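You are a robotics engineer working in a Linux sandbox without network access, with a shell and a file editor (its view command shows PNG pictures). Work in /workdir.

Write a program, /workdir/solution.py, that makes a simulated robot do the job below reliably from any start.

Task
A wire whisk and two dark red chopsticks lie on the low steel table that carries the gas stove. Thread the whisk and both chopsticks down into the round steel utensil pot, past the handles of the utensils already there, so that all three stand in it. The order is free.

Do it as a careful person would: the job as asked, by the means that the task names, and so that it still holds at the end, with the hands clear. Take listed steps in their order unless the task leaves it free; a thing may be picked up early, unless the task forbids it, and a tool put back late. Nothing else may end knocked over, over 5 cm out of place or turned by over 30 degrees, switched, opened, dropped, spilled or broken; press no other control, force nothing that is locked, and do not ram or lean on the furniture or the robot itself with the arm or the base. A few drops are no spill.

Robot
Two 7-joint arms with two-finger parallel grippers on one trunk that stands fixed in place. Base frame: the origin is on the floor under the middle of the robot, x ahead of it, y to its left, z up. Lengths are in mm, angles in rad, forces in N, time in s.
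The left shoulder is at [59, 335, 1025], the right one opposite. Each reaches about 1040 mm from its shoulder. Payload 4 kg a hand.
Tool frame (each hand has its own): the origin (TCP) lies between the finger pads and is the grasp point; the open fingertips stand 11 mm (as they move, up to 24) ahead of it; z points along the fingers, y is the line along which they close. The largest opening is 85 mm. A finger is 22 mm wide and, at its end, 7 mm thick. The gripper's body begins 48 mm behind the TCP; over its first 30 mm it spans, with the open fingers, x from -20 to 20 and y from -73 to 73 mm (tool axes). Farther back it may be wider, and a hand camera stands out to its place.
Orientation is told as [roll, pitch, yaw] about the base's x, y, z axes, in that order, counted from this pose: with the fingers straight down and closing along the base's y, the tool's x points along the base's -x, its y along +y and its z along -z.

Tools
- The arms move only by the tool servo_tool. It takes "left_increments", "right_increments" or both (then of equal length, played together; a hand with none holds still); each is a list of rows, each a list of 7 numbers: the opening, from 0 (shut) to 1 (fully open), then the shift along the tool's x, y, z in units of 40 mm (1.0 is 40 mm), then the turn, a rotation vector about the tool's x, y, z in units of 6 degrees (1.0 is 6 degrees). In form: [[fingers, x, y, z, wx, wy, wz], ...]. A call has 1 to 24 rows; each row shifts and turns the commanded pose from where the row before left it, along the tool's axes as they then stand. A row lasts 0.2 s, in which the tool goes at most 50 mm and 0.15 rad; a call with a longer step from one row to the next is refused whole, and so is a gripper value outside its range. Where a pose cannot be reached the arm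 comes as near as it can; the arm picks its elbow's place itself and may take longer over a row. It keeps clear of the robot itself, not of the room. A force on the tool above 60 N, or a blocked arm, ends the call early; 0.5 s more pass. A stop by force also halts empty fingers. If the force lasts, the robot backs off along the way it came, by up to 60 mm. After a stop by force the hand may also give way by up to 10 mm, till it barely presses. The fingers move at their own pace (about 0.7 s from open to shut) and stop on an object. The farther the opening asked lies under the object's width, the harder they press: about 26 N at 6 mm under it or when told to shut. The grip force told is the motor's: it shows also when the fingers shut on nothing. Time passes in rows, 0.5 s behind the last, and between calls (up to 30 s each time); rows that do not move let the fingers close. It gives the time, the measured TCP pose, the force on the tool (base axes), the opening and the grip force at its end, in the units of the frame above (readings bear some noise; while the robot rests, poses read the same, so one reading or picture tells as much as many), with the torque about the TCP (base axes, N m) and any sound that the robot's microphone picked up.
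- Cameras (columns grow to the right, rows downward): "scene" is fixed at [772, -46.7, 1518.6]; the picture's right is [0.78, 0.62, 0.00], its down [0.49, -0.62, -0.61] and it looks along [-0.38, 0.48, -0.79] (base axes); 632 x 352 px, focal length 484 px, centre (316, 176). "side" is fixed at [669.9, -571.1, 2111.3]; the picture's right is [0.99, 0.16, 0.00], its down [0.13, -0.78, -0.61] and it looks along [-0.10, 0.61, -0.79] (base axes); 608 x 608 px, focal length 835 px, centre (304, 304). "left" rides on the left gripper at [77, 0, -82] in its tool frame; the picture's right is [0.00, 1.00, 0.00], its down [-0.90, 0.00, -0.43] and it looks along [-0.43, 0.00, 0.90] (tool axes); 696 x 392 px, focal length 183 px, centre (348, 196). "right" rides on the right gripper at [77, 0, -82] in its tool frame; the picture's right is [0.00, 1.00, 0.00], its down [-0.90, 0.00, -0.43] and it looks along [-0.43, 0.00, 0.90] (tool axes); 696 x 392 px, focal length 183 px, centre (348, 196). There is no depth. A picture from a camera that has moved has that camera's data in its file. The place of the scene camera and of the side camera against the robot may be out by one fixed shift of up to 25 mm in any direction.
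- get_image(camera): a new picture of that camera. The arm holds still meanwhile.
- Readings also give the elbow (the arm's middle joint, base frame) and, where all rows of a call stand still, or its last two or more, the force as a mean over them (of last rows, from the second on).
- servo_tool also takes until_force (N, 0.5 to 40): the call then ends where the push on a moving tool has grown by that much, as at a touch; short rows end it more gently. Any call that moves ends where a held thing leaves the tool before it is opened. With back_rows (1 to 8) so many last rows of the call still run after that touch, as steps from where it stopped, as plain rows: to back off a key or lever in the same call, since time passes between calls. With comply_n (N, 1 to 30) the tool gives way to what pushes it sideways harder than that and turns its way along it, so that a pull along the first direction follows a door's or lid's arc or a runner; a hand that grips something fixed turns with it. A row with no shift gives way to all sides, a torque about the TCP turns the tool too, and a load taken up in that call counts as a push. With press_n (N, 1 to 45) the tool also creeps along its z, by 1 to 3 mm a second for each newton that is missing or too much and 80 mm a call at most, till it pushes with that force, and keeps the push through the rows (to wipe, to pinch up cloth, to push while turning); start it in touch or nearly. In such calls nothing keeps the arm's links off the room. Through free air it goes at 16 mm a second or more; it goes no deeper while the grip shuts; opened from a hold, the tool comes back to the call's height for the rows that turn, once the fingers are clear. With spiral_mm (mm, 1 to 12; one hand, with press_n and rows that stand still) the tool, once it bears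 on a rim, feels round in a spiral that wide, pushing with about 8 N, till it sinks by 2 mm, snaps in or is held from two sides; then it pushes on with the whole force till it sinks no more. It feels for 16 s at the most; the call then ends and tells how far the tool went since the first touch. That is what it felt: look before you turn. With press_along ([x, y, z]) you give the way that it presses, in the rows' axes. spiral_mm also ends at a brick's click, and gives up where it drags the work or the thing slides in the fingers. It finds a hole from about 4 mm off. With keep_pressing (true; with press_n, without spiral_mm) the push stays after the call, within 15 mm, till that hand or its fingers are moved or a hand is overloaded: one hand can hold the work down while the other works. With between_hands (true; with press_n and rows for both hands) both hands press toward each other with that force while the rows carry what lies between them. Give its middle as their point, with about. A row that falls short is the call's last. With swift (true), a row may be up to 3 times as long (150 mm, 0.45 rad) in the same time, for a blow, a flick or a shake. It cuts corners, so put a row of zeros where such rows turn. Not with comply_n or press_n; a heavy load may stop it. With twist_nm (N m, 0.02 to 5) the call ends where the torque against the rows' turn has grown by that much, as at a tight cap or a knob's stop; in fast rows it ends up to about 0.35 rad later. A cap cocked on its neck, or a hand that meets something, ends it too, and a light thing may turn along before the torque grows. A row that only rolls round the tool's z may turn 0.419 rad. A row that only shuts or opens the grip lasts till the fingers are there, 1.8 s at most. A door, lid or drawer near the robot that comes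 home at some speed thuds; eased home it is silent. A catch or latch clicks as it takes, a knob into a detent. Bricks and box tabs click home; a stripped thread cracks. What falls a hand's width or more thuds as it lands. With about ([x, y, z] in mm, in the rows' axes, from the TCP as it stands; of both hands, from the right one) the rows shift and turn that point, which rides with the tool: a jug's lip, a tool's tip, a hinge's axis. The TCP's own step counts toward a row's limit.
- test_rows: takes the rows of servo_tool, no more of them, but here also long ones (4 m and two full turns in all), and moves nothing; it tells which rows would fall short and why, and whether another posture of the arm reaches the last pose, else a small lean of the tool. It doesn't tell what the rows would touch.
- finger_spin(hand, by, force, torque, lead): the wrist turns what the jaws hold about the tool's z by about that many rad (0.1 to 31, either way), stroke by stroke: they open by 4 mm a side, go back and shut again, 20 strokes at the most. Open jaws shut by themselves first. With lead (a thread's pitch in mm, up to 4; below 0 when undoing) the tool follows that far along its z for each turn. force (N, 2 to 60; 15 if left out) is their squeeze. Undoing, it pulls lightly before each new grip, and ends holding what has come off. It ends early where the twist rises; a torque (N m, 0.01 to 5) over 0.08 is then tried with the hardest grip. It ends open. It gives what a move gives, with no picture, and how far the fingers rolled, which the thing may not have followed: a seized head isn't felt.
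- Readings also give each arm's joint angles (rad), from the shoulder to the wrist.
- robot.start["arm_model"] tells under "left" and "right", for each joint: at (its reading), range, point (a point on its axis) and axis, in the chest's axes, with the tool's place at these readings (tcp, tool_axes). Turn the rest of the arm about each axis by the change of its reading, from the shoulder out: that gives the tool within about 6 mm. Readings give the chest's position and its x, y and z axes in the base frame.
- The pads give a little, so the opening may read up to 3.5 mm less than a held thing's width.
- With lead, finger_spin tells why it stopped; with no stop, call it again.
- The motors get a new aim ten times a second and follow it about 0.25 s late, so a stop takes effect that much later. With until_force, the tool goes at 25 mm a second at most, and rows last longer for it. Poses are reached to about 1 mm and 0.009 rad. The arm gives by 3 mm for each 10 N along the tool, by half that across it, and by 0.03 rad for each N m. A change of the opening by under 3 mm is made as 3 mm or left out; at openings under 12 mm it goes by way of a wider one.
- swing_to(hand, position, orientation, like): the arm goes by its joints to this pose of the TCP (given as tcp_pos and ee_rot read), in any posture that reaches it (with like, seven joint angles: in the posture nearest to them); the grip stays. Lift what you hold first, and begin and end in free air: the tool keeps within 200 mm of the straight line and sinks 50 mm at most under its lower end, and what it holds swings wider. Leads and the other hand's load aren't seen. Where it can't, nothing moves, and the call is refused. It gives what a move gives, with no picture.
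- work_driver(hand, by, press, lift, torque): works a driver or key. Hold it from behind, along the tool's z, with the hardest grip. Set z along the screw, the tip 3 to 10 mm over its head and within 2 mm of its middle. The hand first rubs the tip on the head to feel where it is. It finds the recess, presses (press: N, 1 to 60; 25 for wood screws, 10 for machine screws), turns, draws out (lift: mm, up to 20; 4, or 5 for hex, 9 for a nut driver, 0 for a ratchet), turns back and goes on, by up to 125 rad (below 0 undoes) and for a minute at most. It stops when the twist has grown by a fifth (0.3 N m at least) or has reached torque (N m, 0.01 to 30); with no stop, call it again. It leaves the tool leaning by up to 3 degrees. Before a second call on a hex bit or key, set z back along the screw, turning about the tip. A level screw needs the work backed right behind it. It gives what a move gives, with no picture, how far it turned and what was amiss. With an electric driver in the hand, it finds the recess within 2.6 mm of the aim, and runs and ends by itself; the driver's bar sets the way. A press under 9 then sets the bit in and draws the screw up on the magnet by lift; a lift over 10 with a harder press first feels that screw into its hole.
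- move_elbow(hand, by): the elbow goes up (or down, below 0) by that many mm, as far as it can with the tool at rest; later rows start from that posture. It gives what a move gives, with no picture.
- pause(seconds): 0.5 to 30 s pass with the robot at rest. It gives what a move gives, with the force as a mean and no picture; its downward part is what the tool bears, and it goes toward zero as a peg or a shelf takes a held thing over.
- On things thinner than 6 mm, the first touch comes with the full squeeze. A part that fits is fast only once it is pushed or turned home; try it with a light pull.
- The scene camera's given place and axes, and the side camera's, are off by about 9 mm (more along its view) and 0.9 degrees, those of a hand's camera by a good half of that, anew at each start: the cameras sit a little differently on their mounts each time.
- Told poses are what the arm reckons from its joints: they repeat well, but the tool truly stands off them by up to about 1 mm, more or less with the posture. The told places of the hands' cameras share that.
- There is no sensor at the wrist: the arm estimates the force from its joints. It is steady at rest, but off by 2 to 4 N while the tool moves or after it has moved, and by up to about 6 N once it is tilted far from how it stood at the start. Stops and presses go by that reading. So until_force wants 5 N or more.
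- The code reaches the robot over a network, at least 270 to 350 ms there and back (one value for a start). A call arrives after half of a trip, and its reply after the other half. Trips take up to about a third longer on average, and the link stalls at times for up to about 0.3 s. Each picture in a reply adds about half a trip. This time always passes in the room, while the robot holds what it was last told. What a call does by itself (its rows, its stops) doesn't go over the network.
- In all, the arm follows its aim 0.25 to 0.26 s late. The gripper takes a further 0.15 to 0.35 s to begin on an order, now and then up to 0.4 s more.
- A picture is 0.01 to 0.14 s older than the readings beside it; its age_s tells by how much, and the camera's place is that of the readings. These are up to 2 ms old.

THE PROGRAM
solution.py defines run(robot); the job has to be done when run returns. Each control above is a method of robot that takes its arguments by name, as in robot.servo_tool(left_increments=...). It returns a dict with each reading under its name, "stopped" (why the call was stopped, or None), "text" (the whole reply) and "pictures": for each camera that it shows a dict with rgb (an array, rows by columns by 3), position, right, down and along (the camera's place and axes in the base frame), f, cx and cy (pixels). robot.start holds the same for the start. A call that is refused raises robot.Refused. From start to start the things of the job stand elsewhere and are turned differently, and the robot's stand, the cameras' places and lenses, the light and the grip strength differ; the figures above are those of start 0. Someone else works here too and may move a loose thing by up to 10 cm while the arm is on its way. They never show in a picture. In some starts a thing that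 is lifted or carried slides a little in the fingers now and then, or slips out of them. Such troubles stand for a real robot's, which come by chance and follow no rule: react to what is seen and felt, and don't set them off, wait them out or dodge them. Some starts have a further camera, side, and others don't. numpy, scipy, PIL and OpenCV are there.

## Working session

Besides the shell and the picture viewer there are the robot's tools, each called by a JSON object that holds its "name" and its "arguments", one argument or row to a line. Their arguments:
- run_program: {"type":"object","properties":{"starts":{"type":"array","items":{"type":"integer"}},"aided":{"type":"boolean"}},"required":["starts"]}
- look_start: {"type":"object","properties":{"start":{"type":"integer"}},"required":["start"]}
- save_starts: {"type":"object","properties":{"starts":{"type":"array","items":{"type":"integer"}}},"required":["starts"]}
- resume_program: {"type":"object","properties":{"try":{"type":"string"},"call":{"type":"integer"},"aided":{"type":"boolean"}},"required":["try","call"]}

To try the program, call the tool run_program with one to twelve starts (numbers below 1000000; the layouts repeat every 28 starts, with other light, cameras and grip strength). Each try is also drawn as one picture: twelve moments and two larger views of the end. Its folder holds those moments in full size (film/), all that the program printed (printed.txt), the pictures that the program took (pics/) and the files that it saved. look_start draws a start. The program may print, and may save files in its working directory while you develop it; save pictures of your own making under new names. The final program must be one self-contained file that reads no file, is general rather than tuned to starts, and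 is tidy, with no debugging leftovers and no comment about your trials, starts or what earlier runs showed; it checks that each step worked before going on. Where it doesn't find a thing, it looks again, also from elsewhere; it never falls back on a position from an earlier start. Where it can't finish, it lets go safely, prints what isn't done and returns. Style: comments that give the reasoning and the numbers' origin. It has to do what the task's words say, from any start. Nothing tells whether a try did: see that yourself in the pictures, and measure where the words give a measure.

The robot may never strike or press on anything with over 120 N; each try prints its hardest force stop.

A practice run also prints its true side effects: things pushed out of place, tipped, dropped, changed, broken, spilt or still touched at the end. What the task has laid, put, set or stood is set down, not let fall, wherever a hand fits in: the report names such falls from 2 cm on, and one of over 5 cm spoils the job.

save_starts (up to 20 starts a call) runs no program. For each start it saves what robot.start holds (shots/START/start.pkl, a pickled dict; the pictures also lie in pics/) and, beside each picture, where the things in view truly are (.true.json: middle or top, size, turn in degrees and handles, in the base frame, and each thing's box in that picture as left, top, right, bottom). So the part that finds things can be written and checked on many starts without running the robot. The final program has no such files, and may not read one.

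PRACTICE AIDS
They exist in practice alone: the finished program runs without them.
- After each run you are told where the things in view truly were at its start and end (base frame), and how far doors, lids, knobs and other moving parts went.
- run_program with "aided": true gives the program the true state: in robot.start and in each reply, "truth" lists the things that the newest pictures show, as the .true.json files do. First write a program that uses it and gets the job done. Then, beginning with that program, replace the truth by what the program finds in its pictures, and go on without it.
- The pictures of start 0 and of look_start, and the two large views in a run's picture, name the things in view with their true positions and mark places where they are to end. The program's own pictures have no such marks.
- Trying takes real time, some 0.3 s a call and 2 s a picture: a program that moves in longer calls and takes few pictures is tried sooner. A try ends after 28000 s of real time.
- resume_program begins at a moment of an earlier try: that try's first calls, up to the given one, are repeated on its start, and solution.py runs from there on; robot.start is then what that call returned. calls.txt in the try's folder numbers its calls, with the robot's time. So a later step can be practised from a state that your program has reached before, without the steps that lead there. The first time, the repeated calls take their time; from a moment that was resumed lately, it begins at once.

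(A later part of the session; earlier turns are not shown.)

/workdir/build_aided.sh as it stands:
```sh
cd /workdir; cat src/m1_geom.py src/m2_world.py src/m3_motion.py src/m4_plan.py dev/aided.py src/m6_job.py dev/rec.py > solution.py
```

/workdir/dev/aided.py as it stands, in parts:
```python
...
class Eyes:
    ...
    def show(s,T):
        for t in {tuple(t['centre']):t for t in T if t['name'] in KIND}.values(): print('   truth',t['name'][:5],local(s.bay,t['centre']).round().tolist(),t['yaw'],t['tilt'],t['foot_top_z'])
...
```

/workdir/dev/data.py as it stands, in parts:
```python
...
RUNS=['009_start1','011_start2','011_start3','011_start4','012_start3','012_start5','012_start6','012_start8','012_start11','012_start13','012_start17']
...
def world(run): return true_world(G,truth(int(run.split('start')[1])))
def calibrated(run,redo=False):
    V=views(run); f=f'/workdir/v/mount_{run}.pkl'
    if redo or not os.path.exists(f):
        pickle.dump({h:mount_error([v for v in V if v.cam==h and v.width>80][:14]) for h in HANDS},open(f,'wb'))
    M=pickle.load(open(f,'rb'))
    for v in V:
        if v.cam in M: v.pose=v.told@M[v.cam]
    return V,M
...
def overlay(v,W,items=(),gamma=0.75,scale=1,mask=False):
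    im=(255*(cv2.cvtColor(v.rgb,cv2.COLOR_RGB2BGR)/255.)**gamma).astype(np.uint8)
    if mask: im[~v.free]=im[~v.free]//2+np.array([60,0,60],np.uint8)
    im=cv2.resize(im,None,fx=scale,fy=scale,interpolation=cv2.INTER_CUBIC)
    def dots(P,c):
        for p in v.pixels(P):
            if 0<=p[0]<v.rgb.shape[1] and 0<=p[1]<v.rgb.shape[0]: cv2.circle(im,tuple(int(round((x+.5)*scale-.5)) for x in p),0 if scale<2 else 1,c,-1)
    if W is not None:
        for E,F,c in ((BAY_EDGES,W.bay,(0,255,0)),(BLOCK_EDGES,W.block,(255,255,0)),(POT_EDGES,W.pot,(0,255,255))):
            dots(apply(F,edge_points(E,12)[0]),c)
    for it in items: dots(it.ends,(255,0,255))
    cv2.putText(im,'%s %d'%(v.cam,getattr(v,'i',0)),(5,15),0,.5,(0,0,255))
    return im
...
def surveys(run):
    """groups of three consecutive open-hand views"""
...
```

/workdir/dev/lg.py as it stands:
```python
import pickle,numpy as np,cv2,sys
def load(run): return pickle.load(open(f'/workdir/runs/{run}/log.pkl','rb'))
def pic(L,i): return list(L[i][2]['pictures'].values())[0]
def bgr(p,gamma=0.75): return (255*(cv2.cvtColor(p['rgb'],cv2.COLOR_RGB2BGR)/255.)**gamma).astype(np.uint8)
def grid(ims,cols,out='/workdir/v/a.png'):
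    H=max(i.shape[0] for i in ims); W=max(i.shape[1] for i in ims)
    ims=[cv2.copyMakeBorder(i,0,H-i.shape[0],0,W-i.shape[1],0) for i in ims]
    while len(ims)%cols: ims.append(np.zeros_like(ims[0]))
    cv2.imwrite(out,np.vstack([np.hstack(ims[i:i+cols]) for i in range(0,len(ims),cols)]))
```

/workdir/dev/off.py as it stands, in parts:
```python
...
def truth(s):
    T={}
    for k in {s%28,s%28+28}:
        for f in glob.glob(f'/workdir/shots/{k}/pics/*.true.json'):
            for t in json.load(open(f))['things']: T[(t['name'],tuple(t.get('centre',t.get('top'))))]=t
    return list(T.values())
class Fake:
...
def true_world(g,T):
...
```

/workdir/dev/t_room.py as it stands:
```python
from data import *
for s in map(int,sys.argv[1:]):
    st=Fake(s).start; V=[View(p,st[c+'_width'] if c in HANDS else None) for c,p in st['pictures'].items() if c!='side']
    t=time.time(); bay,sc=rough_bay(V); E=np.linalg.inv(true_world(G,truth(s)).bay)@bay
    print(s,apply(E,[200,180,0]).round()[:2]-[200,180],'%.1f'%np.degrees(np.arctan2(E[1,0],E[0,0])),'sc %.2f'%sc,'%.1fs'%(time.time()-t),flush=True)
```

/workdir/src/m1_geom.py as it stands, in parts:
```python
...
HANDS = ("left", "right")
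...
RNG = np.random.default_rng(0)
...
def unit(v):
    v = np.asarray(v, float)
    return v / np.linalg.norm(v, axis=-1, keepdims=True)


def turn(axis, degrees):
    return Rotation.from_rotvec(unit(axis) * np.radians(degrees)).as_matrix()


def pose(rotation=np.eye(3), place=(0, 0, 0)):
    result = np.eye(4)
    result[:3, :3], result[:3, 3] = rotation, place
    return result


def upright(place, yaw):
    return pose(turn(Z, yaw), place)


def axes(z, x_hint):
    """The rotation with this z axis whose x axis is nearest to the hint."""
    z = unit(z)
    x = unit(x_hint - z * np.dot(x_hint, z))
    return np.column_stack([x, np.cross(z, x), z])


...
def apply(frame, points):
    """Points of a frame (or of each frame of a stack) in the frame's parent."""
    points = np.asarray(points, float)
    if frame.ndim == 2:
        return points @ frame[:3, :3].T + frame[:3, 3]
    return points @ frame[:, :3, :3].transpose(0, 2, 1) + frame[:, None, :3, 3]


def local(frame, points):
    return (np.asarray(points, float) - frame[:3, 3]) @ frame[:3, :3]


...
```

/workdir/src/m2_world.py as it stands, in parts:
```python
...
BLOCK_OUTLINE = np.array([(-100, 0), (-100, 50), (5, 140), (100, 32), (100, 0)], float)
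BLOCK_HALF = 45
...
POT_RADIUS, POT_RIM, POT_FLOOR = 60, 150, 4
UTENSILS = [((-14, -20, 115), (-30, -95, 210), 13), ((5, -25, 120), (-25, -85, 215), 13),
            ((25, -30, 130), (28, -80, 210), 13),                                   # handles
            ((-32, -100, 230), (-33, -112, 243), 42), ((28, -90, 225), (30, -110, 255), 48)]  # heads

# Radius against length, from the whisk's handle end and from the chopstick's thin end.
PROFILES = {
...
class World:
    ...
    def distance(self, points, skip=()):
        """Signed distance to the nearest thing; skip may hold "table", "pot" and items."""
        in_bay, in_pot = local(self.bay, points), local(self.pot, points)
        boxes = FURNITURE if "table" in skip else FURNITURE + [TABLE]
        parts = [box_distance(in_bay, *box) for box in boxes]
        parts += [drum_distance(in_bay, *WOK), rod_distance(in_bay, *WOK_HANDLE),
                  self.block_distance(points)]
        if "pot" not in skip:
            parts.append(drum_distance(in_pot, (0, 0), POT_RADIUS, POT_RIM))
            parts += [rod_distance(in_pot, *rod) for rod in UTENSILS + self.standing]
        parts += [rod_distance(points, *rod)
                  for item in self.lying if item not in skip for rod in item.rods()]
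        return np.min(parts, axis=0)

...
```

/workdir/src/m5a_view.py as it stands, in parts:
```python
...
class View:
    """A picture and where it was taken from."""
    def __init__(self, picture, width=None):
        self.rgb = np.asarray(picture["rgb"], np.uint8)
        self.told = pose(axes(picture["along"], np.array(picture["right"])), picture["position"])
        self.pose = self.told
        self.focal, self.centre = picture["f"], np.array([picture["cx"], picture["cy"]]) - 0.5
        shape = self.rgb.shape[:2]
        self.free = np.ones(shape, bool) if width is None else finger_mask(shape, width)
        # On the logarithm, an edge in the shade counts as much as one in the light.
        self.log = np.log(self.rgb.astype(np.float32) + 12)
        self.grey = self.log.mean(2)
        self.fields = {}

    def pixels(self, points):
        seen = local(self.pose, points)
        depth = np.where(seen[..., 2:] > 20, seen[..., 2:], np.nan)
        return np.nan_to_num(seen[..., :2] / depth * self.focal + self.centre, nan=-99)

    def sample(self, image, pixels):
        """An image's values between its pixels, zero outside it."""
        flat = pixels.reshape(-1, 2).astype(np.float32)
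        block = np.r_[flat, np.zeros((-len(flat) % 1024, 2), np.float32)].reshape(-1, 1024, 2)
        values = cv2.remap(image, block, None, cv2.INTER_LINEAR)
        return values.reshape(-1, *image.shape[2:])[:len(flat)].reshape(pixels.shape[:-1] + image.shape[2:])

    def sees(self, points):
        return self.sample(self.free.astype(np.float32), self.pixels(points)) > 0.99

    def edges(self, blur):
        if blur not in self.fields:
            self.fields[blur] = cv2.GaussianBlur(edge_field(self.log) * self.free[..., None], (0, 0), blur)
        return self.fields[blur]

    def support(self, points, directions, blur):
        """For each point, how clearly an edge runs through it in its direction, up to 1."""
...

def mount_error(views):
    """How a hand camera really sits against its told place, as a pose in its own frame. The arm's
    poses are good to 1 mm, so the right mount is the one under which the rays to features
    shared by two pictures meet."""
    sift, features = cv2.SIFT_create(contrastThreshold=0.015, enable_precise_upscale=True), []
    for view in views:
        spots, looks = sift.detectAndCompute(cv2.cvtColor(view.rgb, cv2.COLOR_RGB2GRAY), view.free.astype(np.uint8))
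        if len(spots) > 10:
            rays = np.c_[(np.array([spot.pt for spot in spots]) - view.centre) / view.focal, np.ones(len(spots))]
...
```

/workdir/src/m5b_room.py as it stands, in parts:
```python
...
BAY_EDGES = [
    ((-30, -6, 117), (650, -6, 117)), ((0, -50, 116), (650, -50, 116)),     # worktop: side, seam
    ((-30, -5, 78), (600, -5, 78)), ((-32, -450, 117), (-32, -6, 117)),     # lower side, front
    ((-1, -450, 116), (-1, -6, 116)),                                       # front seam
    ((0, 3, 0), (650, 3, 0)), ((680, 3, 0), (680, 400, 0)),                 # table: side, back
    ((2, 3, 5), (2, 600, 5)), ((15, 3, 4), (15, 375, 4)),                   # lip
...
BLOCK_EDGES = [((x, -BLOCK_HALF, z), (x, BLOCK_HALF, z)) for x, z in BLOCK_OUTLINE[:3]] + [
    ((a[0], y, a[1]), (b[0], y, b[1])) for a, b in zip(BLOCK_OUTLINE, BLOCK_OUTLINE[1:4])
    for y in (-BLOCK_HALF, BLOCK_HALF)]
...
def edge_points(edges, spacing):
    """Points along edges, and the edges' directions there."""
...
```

View /workdir/v/a.png

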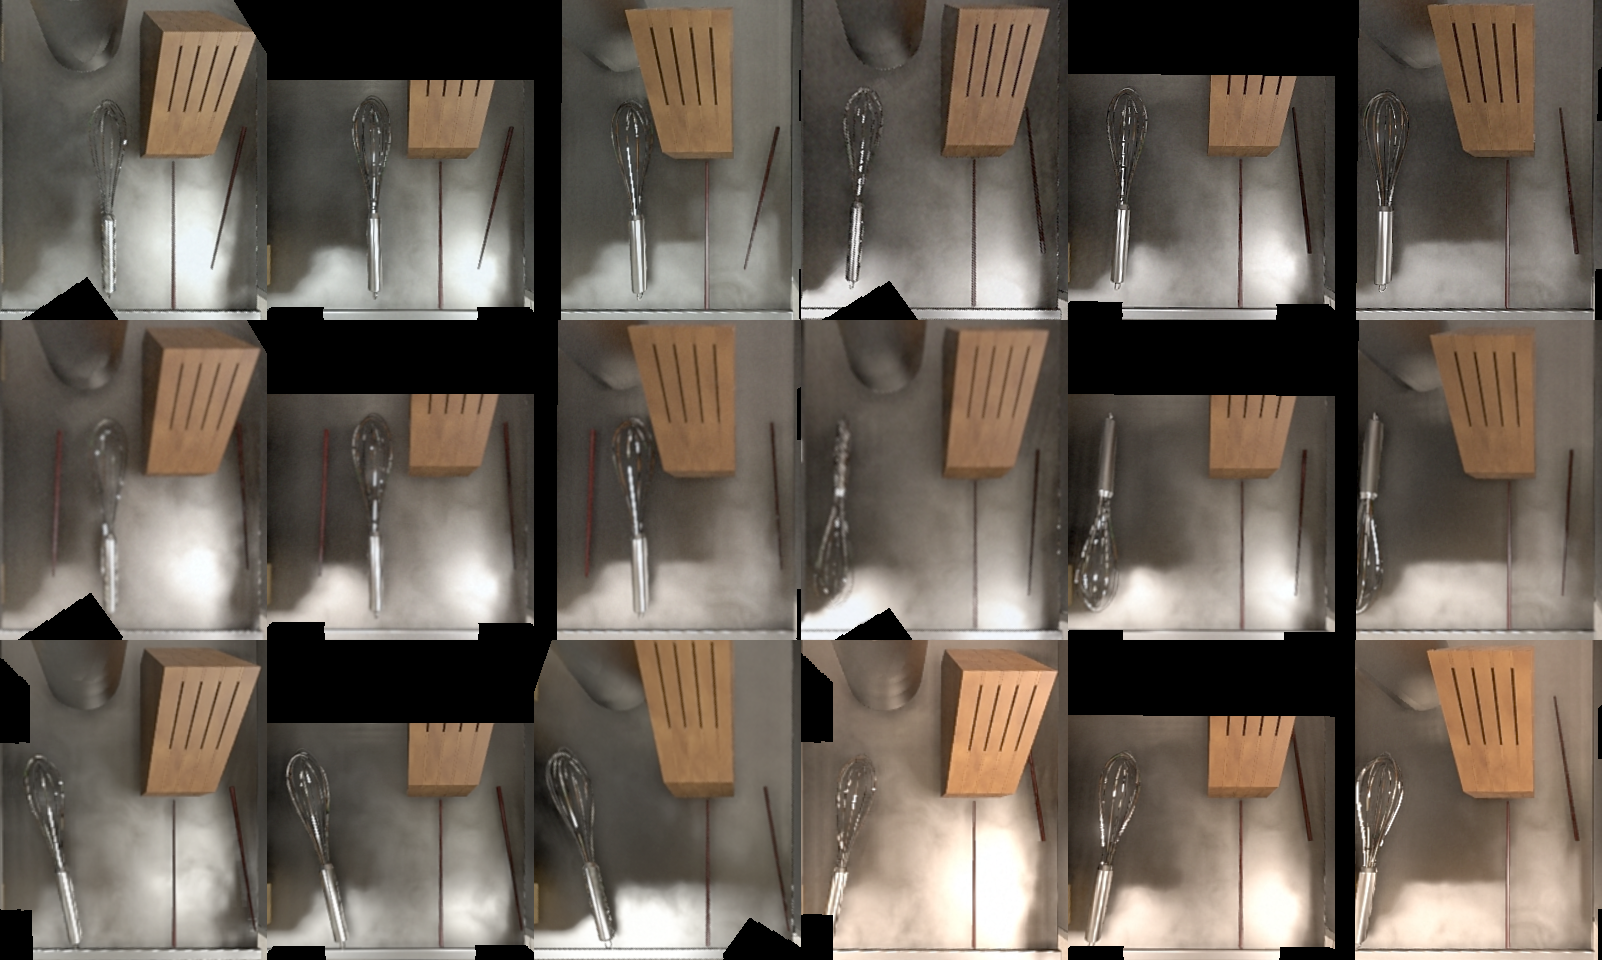

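```bash
cd /workdir/dev; cat > t_e.py <<'E'
# measure the model's edges against many calibrated views: median offset profiles per edge
from data import *
ims=[]
for run,ids in (('011_start2',None),):
    V,M=calibrated(run); W=world(run)
    S=[v for v in V if v.cam in HANDS and v.width>80 and v.i>8][:12]
    for v in S:
        p=v.pixels(apply(W.pot,[[0,-40,180]]))[0]
        if 0<p[0]<696 and 0<p[1]<300:
            im=overlay(v,W,scale=3)
            for a,b,r in UTENSILS[:3]:
                for q in v.pixels(apply(W.pot,np.linspace(a,b,8))): cv2.circle(im,tuple(int(x*3+1) for x in q),2,(0,0,255),-1)
            im=cv2.copyMakeBorder(im,300,300,300,300,0); x,y=(p*3+300).astype(int)
            ims.append(im[y-200:y+200,x-230:x+230])
grid(ims[:6],3)
E
python3 t_e.py
```

```text
(no output)
```

View /workdir/v/a.png

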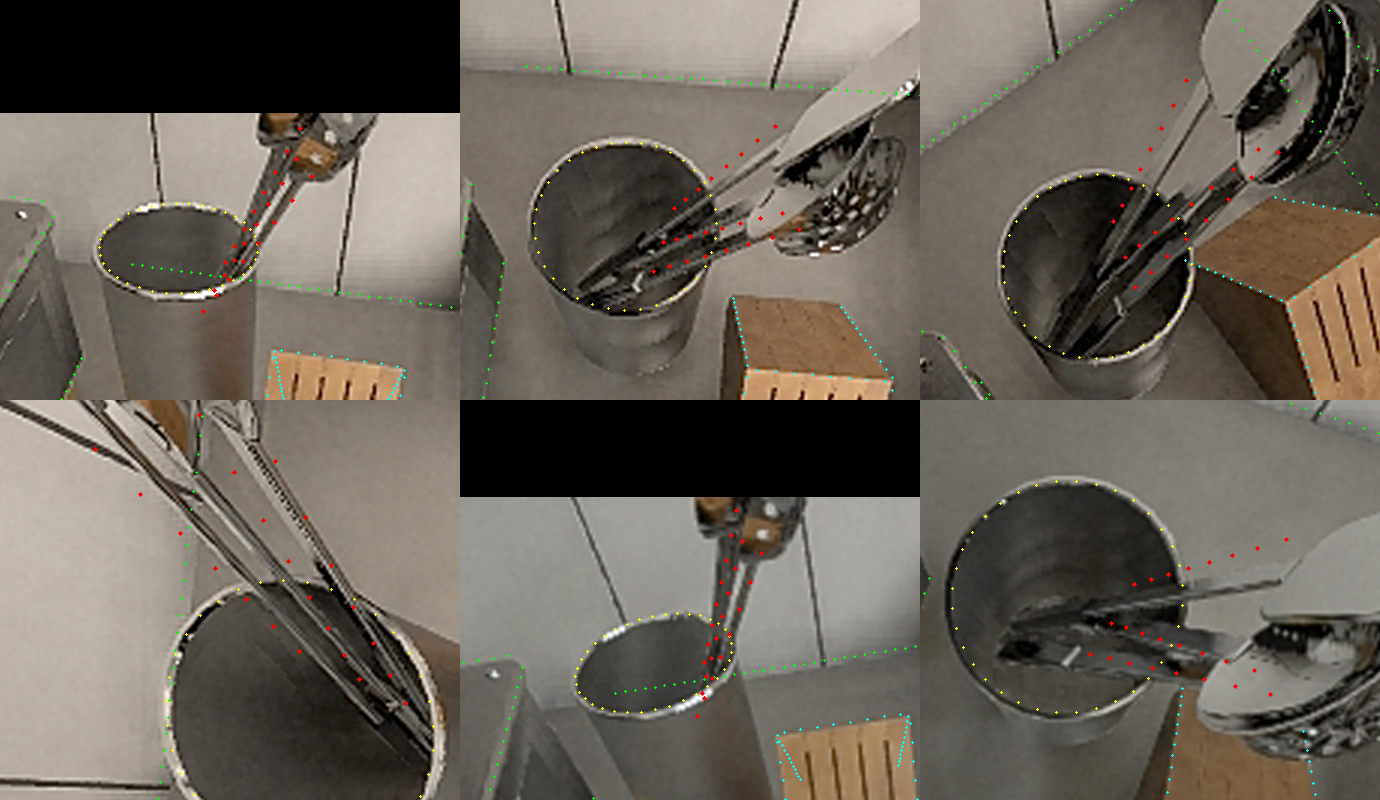

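```bash
cd /workdir/dev; cat > t_e2.py <<'E'
from data import *
ALL=[]
for run in RUNS:
    V,M=calibrated(run); W=world(run)
    ALL+=[(v,W) for v in V if v.cam in HANDS and v.width>80 and v.i>8][:12]
def scan(a,b,frame,r=8,step=.5):
    P,D=edge_points([(a,b)],25); d=D[0]; u=unit(np.cross(d,Z)) if abs(d[2])<.99 else X; w=np.cross(u,d)
    o=np.arange(-r,r+.01,step); off=o[:,None,None]*u+o[None,:,None]*w
    tot=0;n=0
    for v,W in ALL:
        F=getattr(W,frame); PP=apply(F,P+off[:,:,None]); 
        tot=tot+v.support(PP,np.broadcast_to(F[:3,:3]@d,PP.shape),0.5).sum(-1); n+=v.sees(apply(F,P)).sum()
    tot/=n; i,j=np.unravel_index(np.argmax(tot),tot.shape)
    print(frame,a,b,'->',off[i,j].round(1).tolist(),'%.2f (at 0: %.2f) n=%d'%(tot[i,j],tot[len(o)//2,len(o)//2],n))
    return cv2.resize((np.clip(tot.T[::-1]/.7,0,1)*255).astype(np.uint8),(132,132),interpolation=0)
ims=[scan(a,b,'bay') for a,b in BAY_EDGES]+[scan(a,b,'block') for a,b in BLOCK_EDGES]
ims+=[scan(a,b,'pot',16,1) for a,b,r in UTENSILS[:3]]
tot=0
rs=np.arange(52,68.1,.5); zs=np.arange(142,158.1,.5); an=np.radians(np.arange(0,360,10))
PP=np.stack(np.broadcast_arrays(rs[:,None,None]*np.cos(an),rs[:,None,None]*np.sin(an),zs[None,:,None]),-1); DD=np.c_[-np.sin(an),np.cos(an),0*an]
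for v,W in ALL: tot=tot+v.support(apply(W.pot,PP),DD@W.pot[:3,:3].T,.5).mean(-1)/len(ALL)
i,j=np.unravel_index(np.argmax(tot),tot.shape); print(rs[i],zs[j],tot.max())
ims.append(cv2.resize((np.clip(tot.T[::-1]/.5,0,1)*255).astype(np.uint8),(132,132),interpolation=0))
grid([cv2.applyColorMap(i,cv2.COLORMAP_JET) for i in ims],7)
E
python3 t_e2.py 2>&1 | sed 's/np.float64//g'
```

```text
bay (-30, -6, 117) (650, -6, 117) -> [0.0, 0.0, 0.0] 0.69 (at 0: 0.69) n=2138
bay (0, -50, 116) (650, -50, 116) -> [0.0, -1.5, -1.5] 0.59 (at 0: 0.59) n=2002
bay (-30, -5, 78) (600, -5, 78) -> [0.0, -1.0, -2.0] 0.40 (at 0: 0.39) n=2288
bay (-32, -450, 117) (-32, -6, 117) -> [0.0, 0.0, 1.0] 0.53 (at 0: 0.51) n=523
bay (-1, -450, 116) (-1, -6, 116) -> [0.5, 0.0, -1.0] 0.70 (at 0: 0.68) n=694
bay (0, 3, 0) (650, 3, 0) -> [-0.0, 3.0, 6.5] 0.36 (at 0: 0.35) n=2746
bay (680, 3, 0) (680, 400, 0) -> [-2.0, -0.0, -0.5] 0.24 (at 0: 0.23) n=1600
bay (2, 3, 5) (2, 600, 5) -> [0.5, 0.0, 2.0] 0.39 (at 0: 0.39) n=1733
bay (15, 3, 4) (15, 375, 4) -> [0.0, 0.0, 0.5] 0.66 (at 0: 0.66) n=1252
bay (55, 367, 149) (460, 367, 149) -> [0.0, 0.0, 0.0] 0.61 (at 0: 0.61) n=1458
bay (40, 375, 38) (460, 375, 38) -> [0.0, 0.5, -1.0] 0.52 (at 0: 0.52) n=1640
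bay (51, 370, 154) (51, 800, 154) -> [0.5, 0.0, 4.0] 0.42 (at 0: 0.38) n=625
bay (462, 370, 154) (462, 500, 154) -> [-1.0, 0.0, 0.5] 0.30 (at 0: 0.29) n=492
block ((-100.0), -45, (0.0)) ((-100.0), 45, (0.0)) -> [-1.5, 0.0, 6.0] 0.51 (at 0: 0.49) n=528
block ((-100.0), -45, (50.0)) ((-100.0), 45, (50.0)) -> [0.5, 0.0, -1.5] 0.58 (at 0: 0.58) n=525
block ((5.0), -45, (140.0)) ((5.0), 45, (140.0)) -> [0.5, 0.0, 0.5] 0.55 (at 0: 0.54) n=423
block ((-100.0), -45, (0.0)) ((-100.0), -45, (50.0)) -> [-0.5, 1.0, -0.0] 0.50 (at 0: 0.49) n=384
block ((-100.0), 45, (0.0)) ((-100.0), 45, (50.0)) -> [0.0, 0.5, 0.0] 0.40 (at 0: 0.40) n=396
block ((-100.0), -45, (50.0)) ((5.0), -45, (140.0)) -> [1.3, -0.5, -1.5] 0.61 (at 0: 0.60) n=661
block ((-100.0), 45, (50.0)) ((5.0), 45, (140.0)) -> [0.3, 1.0, -0.4] 0.72 (at 0: 0.70) n=718
block ((5.0), -45, (140.0)) ((100.0), -45, (32.0)) -> [0.8, 1.5, 0.7] 0.35 (at 0: 0.34) n=632
block ((5.0), 45, (140.0)) ((100.0), 45, (32.0)) -> [0.0, 0.0, 0.0] 0.36 (at 0: 0.36) n=637
pot (-14, -20, 115) (-30, -95, 210) -> [-1.5, 2.7, 1.9] 0.41 (at 0: 0.38) n=510
pot (5, -25, 120) (-25, -85, 215) -> [-11.5, -0.6, -4.0] 0.47 (at 0: 0.27) n=495
pot (25, -30, 130) (28, -80, 210) -> [-16.1, 0.7, 1.1] 0.49 (at 0: 0.12) n=369
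58.0 149.5 0.3766518178925147
```

View /workdir/v/a.png

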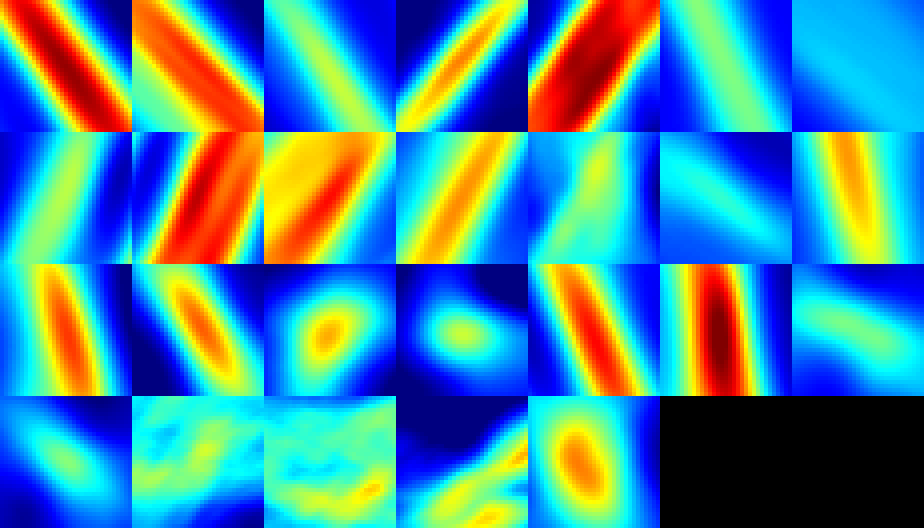

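```bash
cd /workdir; cp src/m5a_view.py dev/old_m5a.py; cp src/m5b_room.py dev/old_m5b.py
python3 - <<'E'
s=open('src/m5a_view.py').read()
a=s.index('    def edges(self, blur):'); b=s.index('def mount_error')
s=s[:a]+'''    def hide(self, corners):
        """Leaves out what a convex solid covers."""
        pixels = self.pixels(corners)
        if (pixels != -99).all():
            solid = cv2.fillConvexPoly(np.zeros(self.free.shape, np.uint8),
                                       cv2.convexHull(pixels.round().astype(np.int32)), 1)
            self.free = self.free & (cv2.dilate(solid, np.ones((5, 5))) == 0)
            self.fields = {}

    def support(self, feature, points, directions, blur):
        """For each point, how clearly a feature runs through it in its direction, up to 1."""
        if (feature, blur) not in self.fields:
            self.fields[feature, blur] = cv2.GaussianBlur(feature(self.log) * self.free[..., None], (0, 0), blur)
        pixels = self.pixels(points)
        run = self.pixels(points + directions) - pixels
        angle = 2 * np.arctan2(run[..., 1], run[..., 0])
        field = self.sample(self.fields[feature, blur], pixels)
        return field[..., 0] * np.cos(angle) + field[..., 1] * np.sin(angle)


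def edges(image):
    """Edges of a colour image as (cos, sin) of twice their direction, which makes dark-to-light
    and light-to-dark alike. The length tends to 1 for a step well over the grain."""
    smooth = cv2.GaussianBlur(image, (0, 0), 0.8)
    gx, gy = (cv2.Sobel(smooth, cv2.CV_32F, dx, 1 - dx, scale=1 / 8) for dx in (1, 0))
    field = np.dstack([(gy * gy - gx * gx).mean(2), (-2 * gx * gy).mean(2)])
    slope = np.sqrt((gx * gx + gy * gy).mean(2))[..., None]
    return field / (slope * (slope + 0.06) + 1e-6)


def dark_lines(image):
    """Like edges, for thin lines that are darker than both their sides in green and blue,
    as red lacquer is on steel, even in a gleam that washes its colour out."""
    smooth = cv2.GaussianBlur(image[..., 1:].mean(2), (0, 0), 0.8)
    depth = cv2.morphologyEx(smooth, cv2.MORPH_BLACKHAT, cv2.getStructuringElement(cv2.MORPH_ELLIPSE, (13, 13)))
    run = cv2.GaussianBlur(edges(depth[..., None]), (0, 0), 2)
    return run * (depth ** 2 / (depth ** 2 + 0.04) / (np.linalg.norm(run, axis=2) + 0.03))[..., None]


class Pattern:
    """Where a feature shows on a shape: lines (from, to, weight) in the shape's own frame,
    cut into points. A weight under zero marks where the feature must not show."""

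    def __init__(self, feature, spacing, lines):
        points, directions, weights = [], [], []
        for a, b, weight in lines:
            span = np.subtract(b, a)
            n = int(np.linalg.norm(span) / spacing) + 1
            points += [a + span * (i + 0.5) / n for i in range(n)]
            directions += [unit(span)] * n
            weights += [weight] * n
        self.feature, self.points, self.directions = feature, np.array(points), np.array(directions)
        self.weights = np.array(weights) / np.maximum(weights, 0).sum()

    def score(self, views, frames, blur=1):
        """For a stack of poses, the mean support over the views that see each point."""
        points, directions = apply(frames, self.points), self.directions @ frames[:, :3, :3].transpose(0, 2, 1)
        total = sum(view.support(self.feature, points, directions, blur) for view in views)
        return total / np.maximum(sum(view.sees(points) for view in views), 1) @ self.weights

    def search(self, views, frame, low, high, cell, yaws):
        """Tries the shape on a frame's plane at all places from low to high and at all yaws;
        gives the best pose at each yaw and its score. The pictures are laid flat at a few
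        heights, so that each point of the pattern is one shifted copy of a flat picture."""
        reach = int(np.hypot(*self.points.T[:2]).max() / cell) + 1
        xs, ys = (np.arange(a - reach * cell, b + reach * cell, cell / 2) for a, b in zip(low, high))
        levels, fields = np.round(self.points[:, 2] / (4.5 * cell)), {}
        for level in set(levels):
            height = self.points[levels == level, 2].mean()
            grid = apply(frame, np.stack(np.broadcast_arrays(xs, ys[:, None], height), -1))
            total, count = 0, 0
            for view in views:
                seen = cv2.erode(view.sees(grid).astype(np.float32), np.ones((5, 5)))[..., None]
                total, count = total + self.feature(view.sample(view.log, view.pixels(grid))) * seen, count + seen
            field = cv2.GaussianBlur(total / np.maximum(count, 1), (0, 0), 1.5)[::2, ::2]
            fields[level] = field[..., 0] + 1j * field[..., 1]
        rows, columns = np.subtract(field.shape[:2], 2 * reach)
        frames, scores = [], []
        for yaw in yaws:
            cells = np.round(self.points @ turn(Z, yaw).T / cell).astype(int) + reach
            runs = self.directions @ turn(Z, yaw).T @ [1, -1j, 0]
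            score = sum(fields[level][j:j + rows, i:i + columns] * np.complex64(weight)
                        for (i, j, _), level, weight in zip(cells, levels, self.weights * runs ** 2)).real
            j, i = np.unravel_index(np.argmax(score), score.shape)
            frames.append(frame @ upright((xs[2 * (i + reach)], ys[2 * (j + reach)], 0), yaw))
            scores.append(score[j, i])
        return np.array(frames), np.array(scores)

    def fit(self, views, frame, spread, blurs=(2, 1, 0.6)):
        """The best pose near a frame, and its score. spread is the doubt in the frame's place (mm)
        and turn (degrees), along its own axes. Guesses are drawn in a cloud that follows the
        best of them and shrinks, while the pictures are sharpened."""
        mean, cloud = np.zeros(6), np.eye(6)
        for blur in np.repeat(blurs, 4):
            guesses = RNG.multivariate_normal(mean, cloud, 250)
            scores = self.score(views, frame @ small_moves(guesses * spread), blur)
            best = guesses[np.argsort(0.002 * (guesses ** 2).sum(1) - scores)[:25]]
            cloud = np.cov(best.T) + 0.15 * cloud
            mean = best.mean(0)
        frames = frame @ small_moves(mean[None] * spread)
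        return frames[0], self.score(views, frames)[0]


def small_moves(steps):
    """A stack of poses from shifts (mm) and rotation vectors (degrees)."""
    moves = np.tile(np.eye(4), (len(steps), 1, 1))
    moves[:, :3, 3], moves[:, :3, :3] = steps[:, :3], Rotation.from_rotvec(np.radians(steps[:, 3:])).as_matrix()
    return moves


'''+s[b:]
s=s.replace("        self.grey = self.log.mean(2)\n","")
open('src/m5a_view.py','w').write(s)
E
cat > src/m5b_room.py <<'E'


# ---------------------------------------------------------------- finding the furniture

TABLE_HEIGHT = 680      # over the floor; only the first, rough search relies on it

# Edges that show clearly in pictures, in each shape's own frame.
BAY = Pattern(edges, 40, [(a, b, 1) for a, b in [
    ((-30, -6, 117), (650, -6, 117)), ((0, -50, 116), (650, -50, 116)),     # worktop: side, seam
    ((-30, -5, 78), (600, -5, 78)), ((-32, -450, 117), (-32, -6, 117)),     # lower side, front
    ((-1, -450, 116), (-1, -6, 116)),                                       # front seam
    ((0, 3, 0), (650, 3, 0)), ((680, 3, 0), (680, 400, 0)),                 # table: side, back
    ((2, 3, 5), (2, 600, 5)), ((15, 3, 4), (15, 375, 4)),                   # lip
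    ((55, 367, 149), (460, 367, 149)), ((40, 375, 38), (460, 375, 38)),     # stove: side
    ((51, 370, 154), (51, 800, 154)), ((462, 370, 154), (462, 500, 154))]])  # front, back
BLOCK_CORNERS = np.array([[(x, y, z) for x, z in BLOCK_OUTLINE] for y in (-BLOCK_HALF, BLOCK_HALF)])
BLOCK = Pattern(edges, 15, [(*BLOCK_CORNERS[:, i], 1) for i in range(3)]
                + [(*side[i:i + 2], 1) for side in BLOCK_CORNERS for i in range(3)])
RIM = np.array([turn(Z, angle) @ [POT_RADIUS - 2, 0, POT_RIM] for angle in range(0, 361, 10)])
POT = Pattern(edges, 15, [(a, b, 1) for a, b in zip(RIM, RIM[1:])] + [(a, b, 0.5) for a, b, _ in UTENSILS[:3]])


def rough_bay(views):
    """The bay's pose to about 15 mm, from all places and headings in front of the robot."""
    frames, scores = BAY.search(views, pose(place=Z * TABLE_HEIGHT), (0, -1000), (1000, 700), 8,
                                np.arange(-90, 90, 1.5))
    return frames[np.argmax(scores)], scores.max()


def find_in_bay(views, bay, pattern):
    """The pose of the block or the pot, and its score."""
    frames, scores = pattern.search(views, bay, (50, 40), (640, 340), 5, range(0, 360, 5))
    return pattern.fit(views, frames[np.argmax(scores)], (4, 4, 0, 0, 0, 4))
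E
cd dev; sed -i 's/for E,F,c in ((BAY_EDGES,W.bay,(0,255,0)),(BLOCK_EDGES,W.block,(255,255,0)),(POT_EDGES,W.pot,(0,255,255))):/for E,F,c in ((BAY,W.bay,(0,255,0)),(BLOCK,W.block,(255,255,0)),(POT,W.pot,(0,255,255))):/; s/dots(apply(F,edge_points(E,12)\[0\]),c)/dots(apply(F,E.points),c)/' data.py
cat >> data.py <<'E'
def err(A,B,at=(0,0,0)):
    E=np.linalg.inv(A)@B
    return '(%5.1f %5.1f %5.1f |%5.1f)'%(*(apply(E,at)-at),np.degrees(np.arctan2(E[1,0],E[0,0])))
E
python3 t_room.py $(seq 0 2 39) > /tmp/a.txt & python3 t_room.py $(seq 1 2 39); wait; cat /tmp/a.txt
```

```text
1 [-4. 10.] 0.0 sc 0.28 1.4s
3 [ 2. 10.] 0.0 sc 0.31 1.4s
5 [-4.  6.] 0.0 sc 0.32 1.4s
7 [-6.  0.] 0.0 sc 0.35 1.4s
9 [-9. -1.] 1.5 sc 0.35 1.4s
11 [ 7. -5.] 1.5 sc 0.23 1.4s
13 [-4.  4.] 0.0 sc 0.27 1.4s
15 [ 4. -4.] 0.0 sc 0.32 1.4s
17 [4. 1.] 0.0 sc 0.27 1.4s
19 [7. 5.] 1.5 sc 0.22 1.4s
21 [4. 4.] 0.0 sc 0.31 1.4s
23 [ -4. -14.] 0.0 sc 0.34 1.4s
25 [-4.  0.] 0.0 sc 0.37 1.4s
27 [15. -1.] 1.5 sc 0.24 1.4s
29 [ -4. -22.] 0.0 sc 0.24 1.4s
31 [ 2. -6.] 0.0 sc 0.39 1.4s
33 [ 4. -2.] 0.0 sc 0.28 1.4s
35 [ 2. 32.] 0.0 sc 0.30 1.4s
37 [1. 5.] -1.5 sc 0.33 1.4s
39 [-7. -7.] -1.5 sc 0.23 1.4s
0 [-2. -5.] -0.0 sc 0.29 1.5s
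2 [ 1. -1.] -1.5 sc 0.29 1.4s
4 [-4.  0.] 0.0 sc 0.27 1.4s
6 [7. 9.] 1.5 sc 0.26 1.4s
8 [-4.  0.] 0.0 sc 0.30 1.4s
10 [4. 2.] 0.0 sc 0.33 1.4s
12 [-4.  2.] 0.0 sc 0.27 1.4s
14 [-4.  2.] 0.0 sc 0.34 1.4s
16 [ 4. 12.] 0.0 sc 0.33 1.4s
18 [4. 4.] 0.0 sc 0.33 1.4s
20 [2. 8.] 0.0 sc 0.37 1.4s
22 [ 4. 12.] 0.0 sc 0.34 1.4s
24 [-4. -6.] 0.0 sc 0.34 1.4s
26 [-4.  2.] 0.0 sc 0.30 1.4s
28 [ 9. 17.] -0.0 sc 0.28 1.4s
30 [-1.  9.] 1.5 sc 0.32 1.4s
32 [-4.  8.] 0.0 sc 0.32 1.4s
34 [ 4. -4.] 0.0 sc 0.29 1.4s
36 [-4.  0.] 0.0 sc 0.35 1.5s
38 [ 4. 10.] 0.0 sc 0.36 1.4s
```

```bash
cd /workdir/dev; cat > t_fine.py <<'E'
from data import *
for run in sys.argv[1:] or RUNS:
    V,M=calibrated(run); W=world(run)
    S=[v for v in V if v.cam in HANDS and v.width>80 and v.i>8]
    h=S[0].cam; n1=next(i for i,v in enumerate(S) if v.cam!=h); A=S[:n1]; B=S[n1:n1+6]
    out=run
    for name,vs in (('first',A),('both',A+B)):
        t=time.time()
        F,sc=BAY.search(vs,W.bay@upright([13,-22,0],0),(-48,-48),(48,48),4,np.arange(-3,3.1,.5))
        bay,s0=BAY.fit(vs,F[np.argmax(sc)],(3,3,3,0,0,.4))
        blk,s1=find_in_bay(vs,bay,BLOCK); pot,s2=find_in_bay(vs,bay,POT)
        print(run,name,len(vs),err(W.bay,bay,(200,180,0)),'%.2f'%s0,err(W.block,blk),'%.2f'%s1,err(W.pot,pot),'%.2f'%s2,'%.1fs'%(time.time()-t),flush=True)
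E
python3 t_fine.py
```

```text
009_start1 first 5 ( -0.8   0.9  -0.9 | -0.1) 0.43 ( -0.5   1.2  -0.9 | -0.4) 0.49 ( -0.8   0.9  -0.9 | 26.8) 0.46 3.8s
009_start1 both 11 (  0.3   1.6  -0.9 |  0.1) 0.45 (  0.9   2.1  -0.9 | -0.0) 0.48 (  0.2   1.8  -0.9 | 36.9) 0.43 7.6s
011_start2 first 5 ( -0.4  -0.2  -0.8 |  0.1) 0.46 (  0.2   0.8  -0.8 | -0.3) 0.52 ( -0.1   0.9  -0.8 | 27.3) 0.47 3.8s
011_start2 both 11 ( -1.0   0.0  -1.1 |  0.0) 0.47 ( -0.5   0.7  -1.1 | -0.2) 0.49 ( -0.5   0.3  -1.1 | 28.7) 0.46 7.7s
011_start3 first 5 (  0.6   0.0  -0.3 | -0.1) 0.46 (  0.3   0.6  -0.3 | -0.3) 0.52 ( -0.2  -0.1  -0.3 | 27.0) 0.47 3.7s
011_start3 both 11 (  0.7   0.2   0.3 | -0.1) 0.47 (  1.0   0.8   0.3 | -0.2) 0.49 (  0.9   0.3   0.3 | 38.8) 0.42 7.7s
011_start4 first 6 ( -0.5  -1.6   1.4 | -0.1) 0.47 (  0.2  -1.1   1.4 | -0.3) 0.49 (  0.6  -1.1   1.4 | 28.5) 0.47 4.4s
011_start4 both 12 ( -0.8  -1.1   0.0 |  0.0) 0.45 (  0.3  -0.8   0.0 | -0.5) 0.46 (  0.9  -0.6   0.0 | 37.3) 0.43 8.5s
012_start3 first 5 ( -0.2  -0.8   1.3 |  0.1) 0.46 (  0.8   0.4   1.3 | -0.2) 0.52 ( -0.1   0.1   1.3 | 29.9) 0.48 3.6s
012_start3 both 11 (  0.7   0.3   0.9 | -0.0) 0.46 (  1.1   0.7   0.9 | -0.3) 0.50 (  0.8   0.4   0.9 | 39.6) 0.42 7.7s
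012_start5 first 5 ( -2.7   0.1   0.6 | -0.1) 0.46 ( -0.3   1.7   0.6 |  0.3) 0.47 ( -0.4   0.9   0.6 | 38.1) 0.46 3.8s
012_start5 both 11 ( -1.0   0.5   1.6 |  0.0) 0.46 (  0.1   1.4   1.6 | -0.1) 0.46 (  0.6   1.4   1.6 | 36.2) 0.43 8.0s
012_start6 first 5 ( -0.6  -2.0   1.8 | -0.2) 0.44 (  1.0  -1.3   1.8 | -0.6) 0.50 (  1.4  -0.9   1.8 | 29.1) 0.47 3.8s
012_start6 both 11 ( -0.6  -2.1   1.8 | -0.2) 0.44 (  0.9  -1.3   1.8 | -0.4) 0.47 (  1.3  -1.2   1.8 | 39.0) 0.42 8.0s
012_start8 first 6 ( -0.7  -1.7   0.4 | -0.0) 0.46 ( -0.3  -0.9   0.4 | -0.1) 0.48 ( -0.4  -1.1   0.4 | 27.7) 0.48 4.6s
012_start8 both 12 ( -1.7  -1.4  -0.0 | -0.1) 0.46 ( -0.7  -0.9  -0.0 | -0.4) 0.47 ( -0.5  -1.1  -0.0 | 38.7) 0.43 8.5s
012_start11 first 5 (  0.4  -2.2  -2.1 |  0.1) 0.46 (  0.2  -1.0  -2.1 |  0.2) 0.47 ( -2.1  -1.7  -2.1 | 61.3) 0.43 3.9s
012_start11 both 11 (  0.6  -1.3  -1.2 |  0.1) 0.46 (  0.7  -0.4  -1.2 | -0.1) 0.47 ( -0.0  -0.7  -1.2 | 37.5) 0.43 8.1s
012_start13 first 5 ( -1.7  -0.2   0.0 |  0.0) 0.46 ( -0.6   0.3   0.0 | -0.4) 0.51 ( -1.0   0.2   0.0 | 27.7) 0.48 3.2s
012_start13 both 11 ( -1.2  -0.1  -2.2 |  0.0) 0.44 ( -0.9   0.0  -2.2 | -0.3) 0.45 ( -0.9  -0.3  -2.2 | 31.3) 0.43 6.4s
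012_start17 first 2 ( -1.2   5.2   5.6 |  0.9) 0.40 (  1.4   7.0   5.6 | -1.5) 0.41 ( -1.1   9.3   5.6 |128.5) 0.36 1.3s
012_start17 both 8 ( -0.2   0.8   0.4 |  0.1) 0.41 ( -0.4   1.1   0.4 | -0.4) 0.44 ( -0.2   0.3   0.4 | 26.2) 0.44 4.7s
```

```bash
cd /workdir/dev; cat > t_u.py <<'E'
from data import *
ALL=[]
for run in RUNS[:8]:
    V,M=calibrated(run); W=world(run)
    ALL+=[(v,W) for v in V if v.cam in HANDS and v.width>80 and v.i>8 and v.i<75 and v.sees(apply(W.pot,[[0,-60,170]]))[0]][:7]
print(len(ALL))
def score(x,blur):
    a=np.c_[x[:,:2],np.full(len(x),120)]; b=np.c_[x[:,2:],np.full(len(x),195)]
    P=a[:,None]+(b-a)[:,None]*np.linspace(0,1,6)[:,None]; D=unit(b-a)[:,None]
    return sum(v.support(edges,apply(W.pot,P),D@W.pot[:3,:3].T,blur).mean(1) for v,W in ALL)/len(ALL)
x=RNG.uniform([-40,-55,-50,-115],[40,10,50,-50],(30000,4)); s=score(x,.6)
keep=[]
for i in np.argsort(-s)[:400]:
    if all(np.linalg.norm(x[i]-k)>9 for k in keep): keep.append(x[i])
for k in keep[:14]:
    m=k; sd=2.5
    for it in range(6):
        g=m+RNG.normal(size=(150,4))*sd; ss=score(g,.6); m=g[np.argsort(-ss)[:10]].mean(0); sd*=.7
    print(m.round(),'%.2f'%score(m[None],.6)[0])
E
python3 t_u.py
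```

```text
56
[ -9. -32. -30. -76.] 0.50
[ -6. -48. -31. -75.] 0.47
[ -9. -33. -33. -69.] 0.47
[-22. -21. -28. -78.] 0.49
[ -7. -40. -30. -79.] 0.48
[  9. -19.  20. -85.] 0.45
[ -9. -33. -33. -69.] 0.47
[ 27. -33.  11. -74.] 0.45
[ -7. -37. -34. -65.] 0.45
[-12. -23. -30. -78.] 0.46
[ -9. -32. -30. -76.] 0.50
[ -7. -34. -30. -78.] 0.49
[ 15. -32.  16. -75.] 0.44
[ 16. -20.  18. -85.] 0.44
```

```bash
cd /workdir; python3 - <<'E'
s=open('src/m2_world.py').read()
a=s.index('UTENSILS = ['); b=s.index('# Radius against')
s=s[:a]+'''HANDLES = [((-9, -30, 120), (-33, -85, 210), 18), ((13, -25, 120), (19, -91, 210), 15)]    # as rods
HEADS = [((-32, -100, 230), (-33, -112, 243), 42), ((28, -90, 225), (30, -110, 255), 48)]

'''+s[b:]
s=s.replace('UTENSILS + self.standing','HANDLES + HEADS + self.standing')
open('src/m2_world.py','w').write(s)
s=open('src/m5b_room.py').read()
s=s.replace('UTENSILS[:3]','HANDLES')
open('src/m5b_room.py','w').write(s)
E
cd dev; cat > t_p.py <<'E'
from data import *
for run in sys.argv[1:] or RUNS:
    V,M=calibrated(run); W=world(run)
    S=[v for v in V if v.cam in HANDS and v.width>80 and v.i>8]
    h=S[0].cam; n1=next(i for i,v in enumerate(S) if v.cam!=h); A=S[:n1]; B=S[n1:n1+6]
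    print(run,*[err(W.pot,POT.fit(vs,W.pot@upright([2,2,0],d),(4,4,0,0,0,8))[0]) for vs in (A,A+B,surveys(run)[-1]) for d in (-10,10)])
E
python3 t_p.py
```

```text
009_start1 ( -1.0   0.8   0.0 | -2.1) ( -1.1   0.8   0.0 | -1.9) ( -0.2   2.1   0.0 | -4.1) ( -0.3   2.2   0.0 |  4.4) ( -6.3  -6.1   0.0 | -9.0) ( -6.2  -6.2   0.0 | 10.7)
011_start2 ( -0.5   0.8   0.0 | -0.4) ( -0.5   0.8   0.0 | -0.2) ( -1.1   0.2   0.0 |  1.0) ( -1.1   0.1   0.0 |  1.0) ( -2.1  -1.5   0.0 |-12.5) ( -2.2  -1.5   0.0 |  7.3)
011_start3 ( -0.2  -0.6   0.0 |  0.4) ( -0.3  -0.6   0.0 |  0.5) (  1.3   0.4   0.0 | -1.0) (  0.7   0.3   0.0 |  3.6) (  1.4   0.6   0.0 | -0.2) (  1.4   0.6   0.0 | -0.1)
011_start4 (  1.6  -0.8   0.0 | -2.1) (  1.5  -0.9   0.0 | -1.8) (  0.9  -0.5   0.0 | -2.4) (  1.0  -0.5   0.0 | -1.6) (  2.2  -0.9   0.0 |  5.3) (  1.8  -0.5   0.0 |  5.2)
012_start3 (  1.4   0.8   0.0 | -2.7) (  1.2   0.7   0.0 | -2.0) (  2.1   0.8   0.0 | -2.5) (  2.2   0.5   0.0 |  4.3) (  2.0   0.4   0.0 |-14.5) (  2.0   0.6   0.0 | -3.5)
012_start5 (  0.4   1.3   0.0 | -3.2) (  0.6   1.3   0.0 | -3.0) (  2.1   1.9   0.0 | -4.1) (  2.0   1.7   0.0 |  5.2) (  4.1   1.8   0.0 |-14.8) (  3.4   1.6   0.0 |  4.5)
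012_start6 (  2.4  -0.5   0.0 | -1.4) (  2.4  -0.5   0.0 | -1.1) (  2.6  -0.9   0.0 | -1.1) (  2.6  -0.8   0.0 | -1.1) (  3.6  -1.5   0.0 | -2.3) (  3.6  -1.5   0.0 | -2.3)
012_start8 (  0.1  -0.7   0.0 | -2.2) (  0.0  -1.1   0.0 | -1.6) ( -0.3  -1.3   0.0 | -0.8) ( -0.8  -0.9   0.0 |  6.1) (  0.6  -0.6   0.0 |-13.3) ( -0.1  -0.3   0.0 |  5.2)
012_start11 ( -3.6  -2.1   0.0 |  0.5) ( -3.4  -1.9   0.0 |  7.0) ( -1.2  -1.1   0.0 |  2.5) ( -1.6  -0.6   0.0 |  5.0) (  0.9  -0.4   0.0 |  2.5) (  0.8  -0.5   0.0 |  6.2)
012_start13 ( -0.4   0.3   0.0 | -1.5) ( -0.6   0.1   0.0 | -0.2) ( -2.8  -0.3   0.0 |  1.2) ( -2.8   0.2   0.0 |  3.7) ( -5.0  -2.0   0.0 | -6.2) ( -6.3  -1.5   0.0 |  6.1)
012_start17 ( 10.4  13.1   0.0 |-11.7) (  9.9  11.8   0.0 | 16.9) ( -0.2   0.7   0.0 | -1.1) ( -0.2   0.8   0.0 | -1.1) (  0.2   1.1   0.0 |  4.0) (  0.2   1.1   0.0 |  4.1)
```

```bash
cd /workdir/dev; cat > t_h.py <<'E'
from data import *
ims=[]
for s in (0,39,5,17):
    st=Fake(s).start; W=true_world(G,truth(s))
    if 'side' not in st['pictures']: continue
    v=View(st['pictures']['side']); v.cam='side'; im=overlay(v,W)
    print(s,local(W.bay,v.pose[:3,3]).round())
    for a,b in (((130,200,700),(680,200,700)),((130,200,700),(130,1400,700)),((680,200,700),(680,1400,700))):
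        for p in v.pixels(apply(W.bay,np.linspace(a,b,40))): cv2.circle(im,tuple(p.astype(int).tolist()),1,(0,0,255),-1)
    ims.append(im)
grid(ims,2)
E
python3 t_h.py
```

```text
0 [-430. -578. 1431.]
39 [263. 127. 956.]
5 [ 350.  150. 1286.]
17 [-532. -596. 1407.]
```

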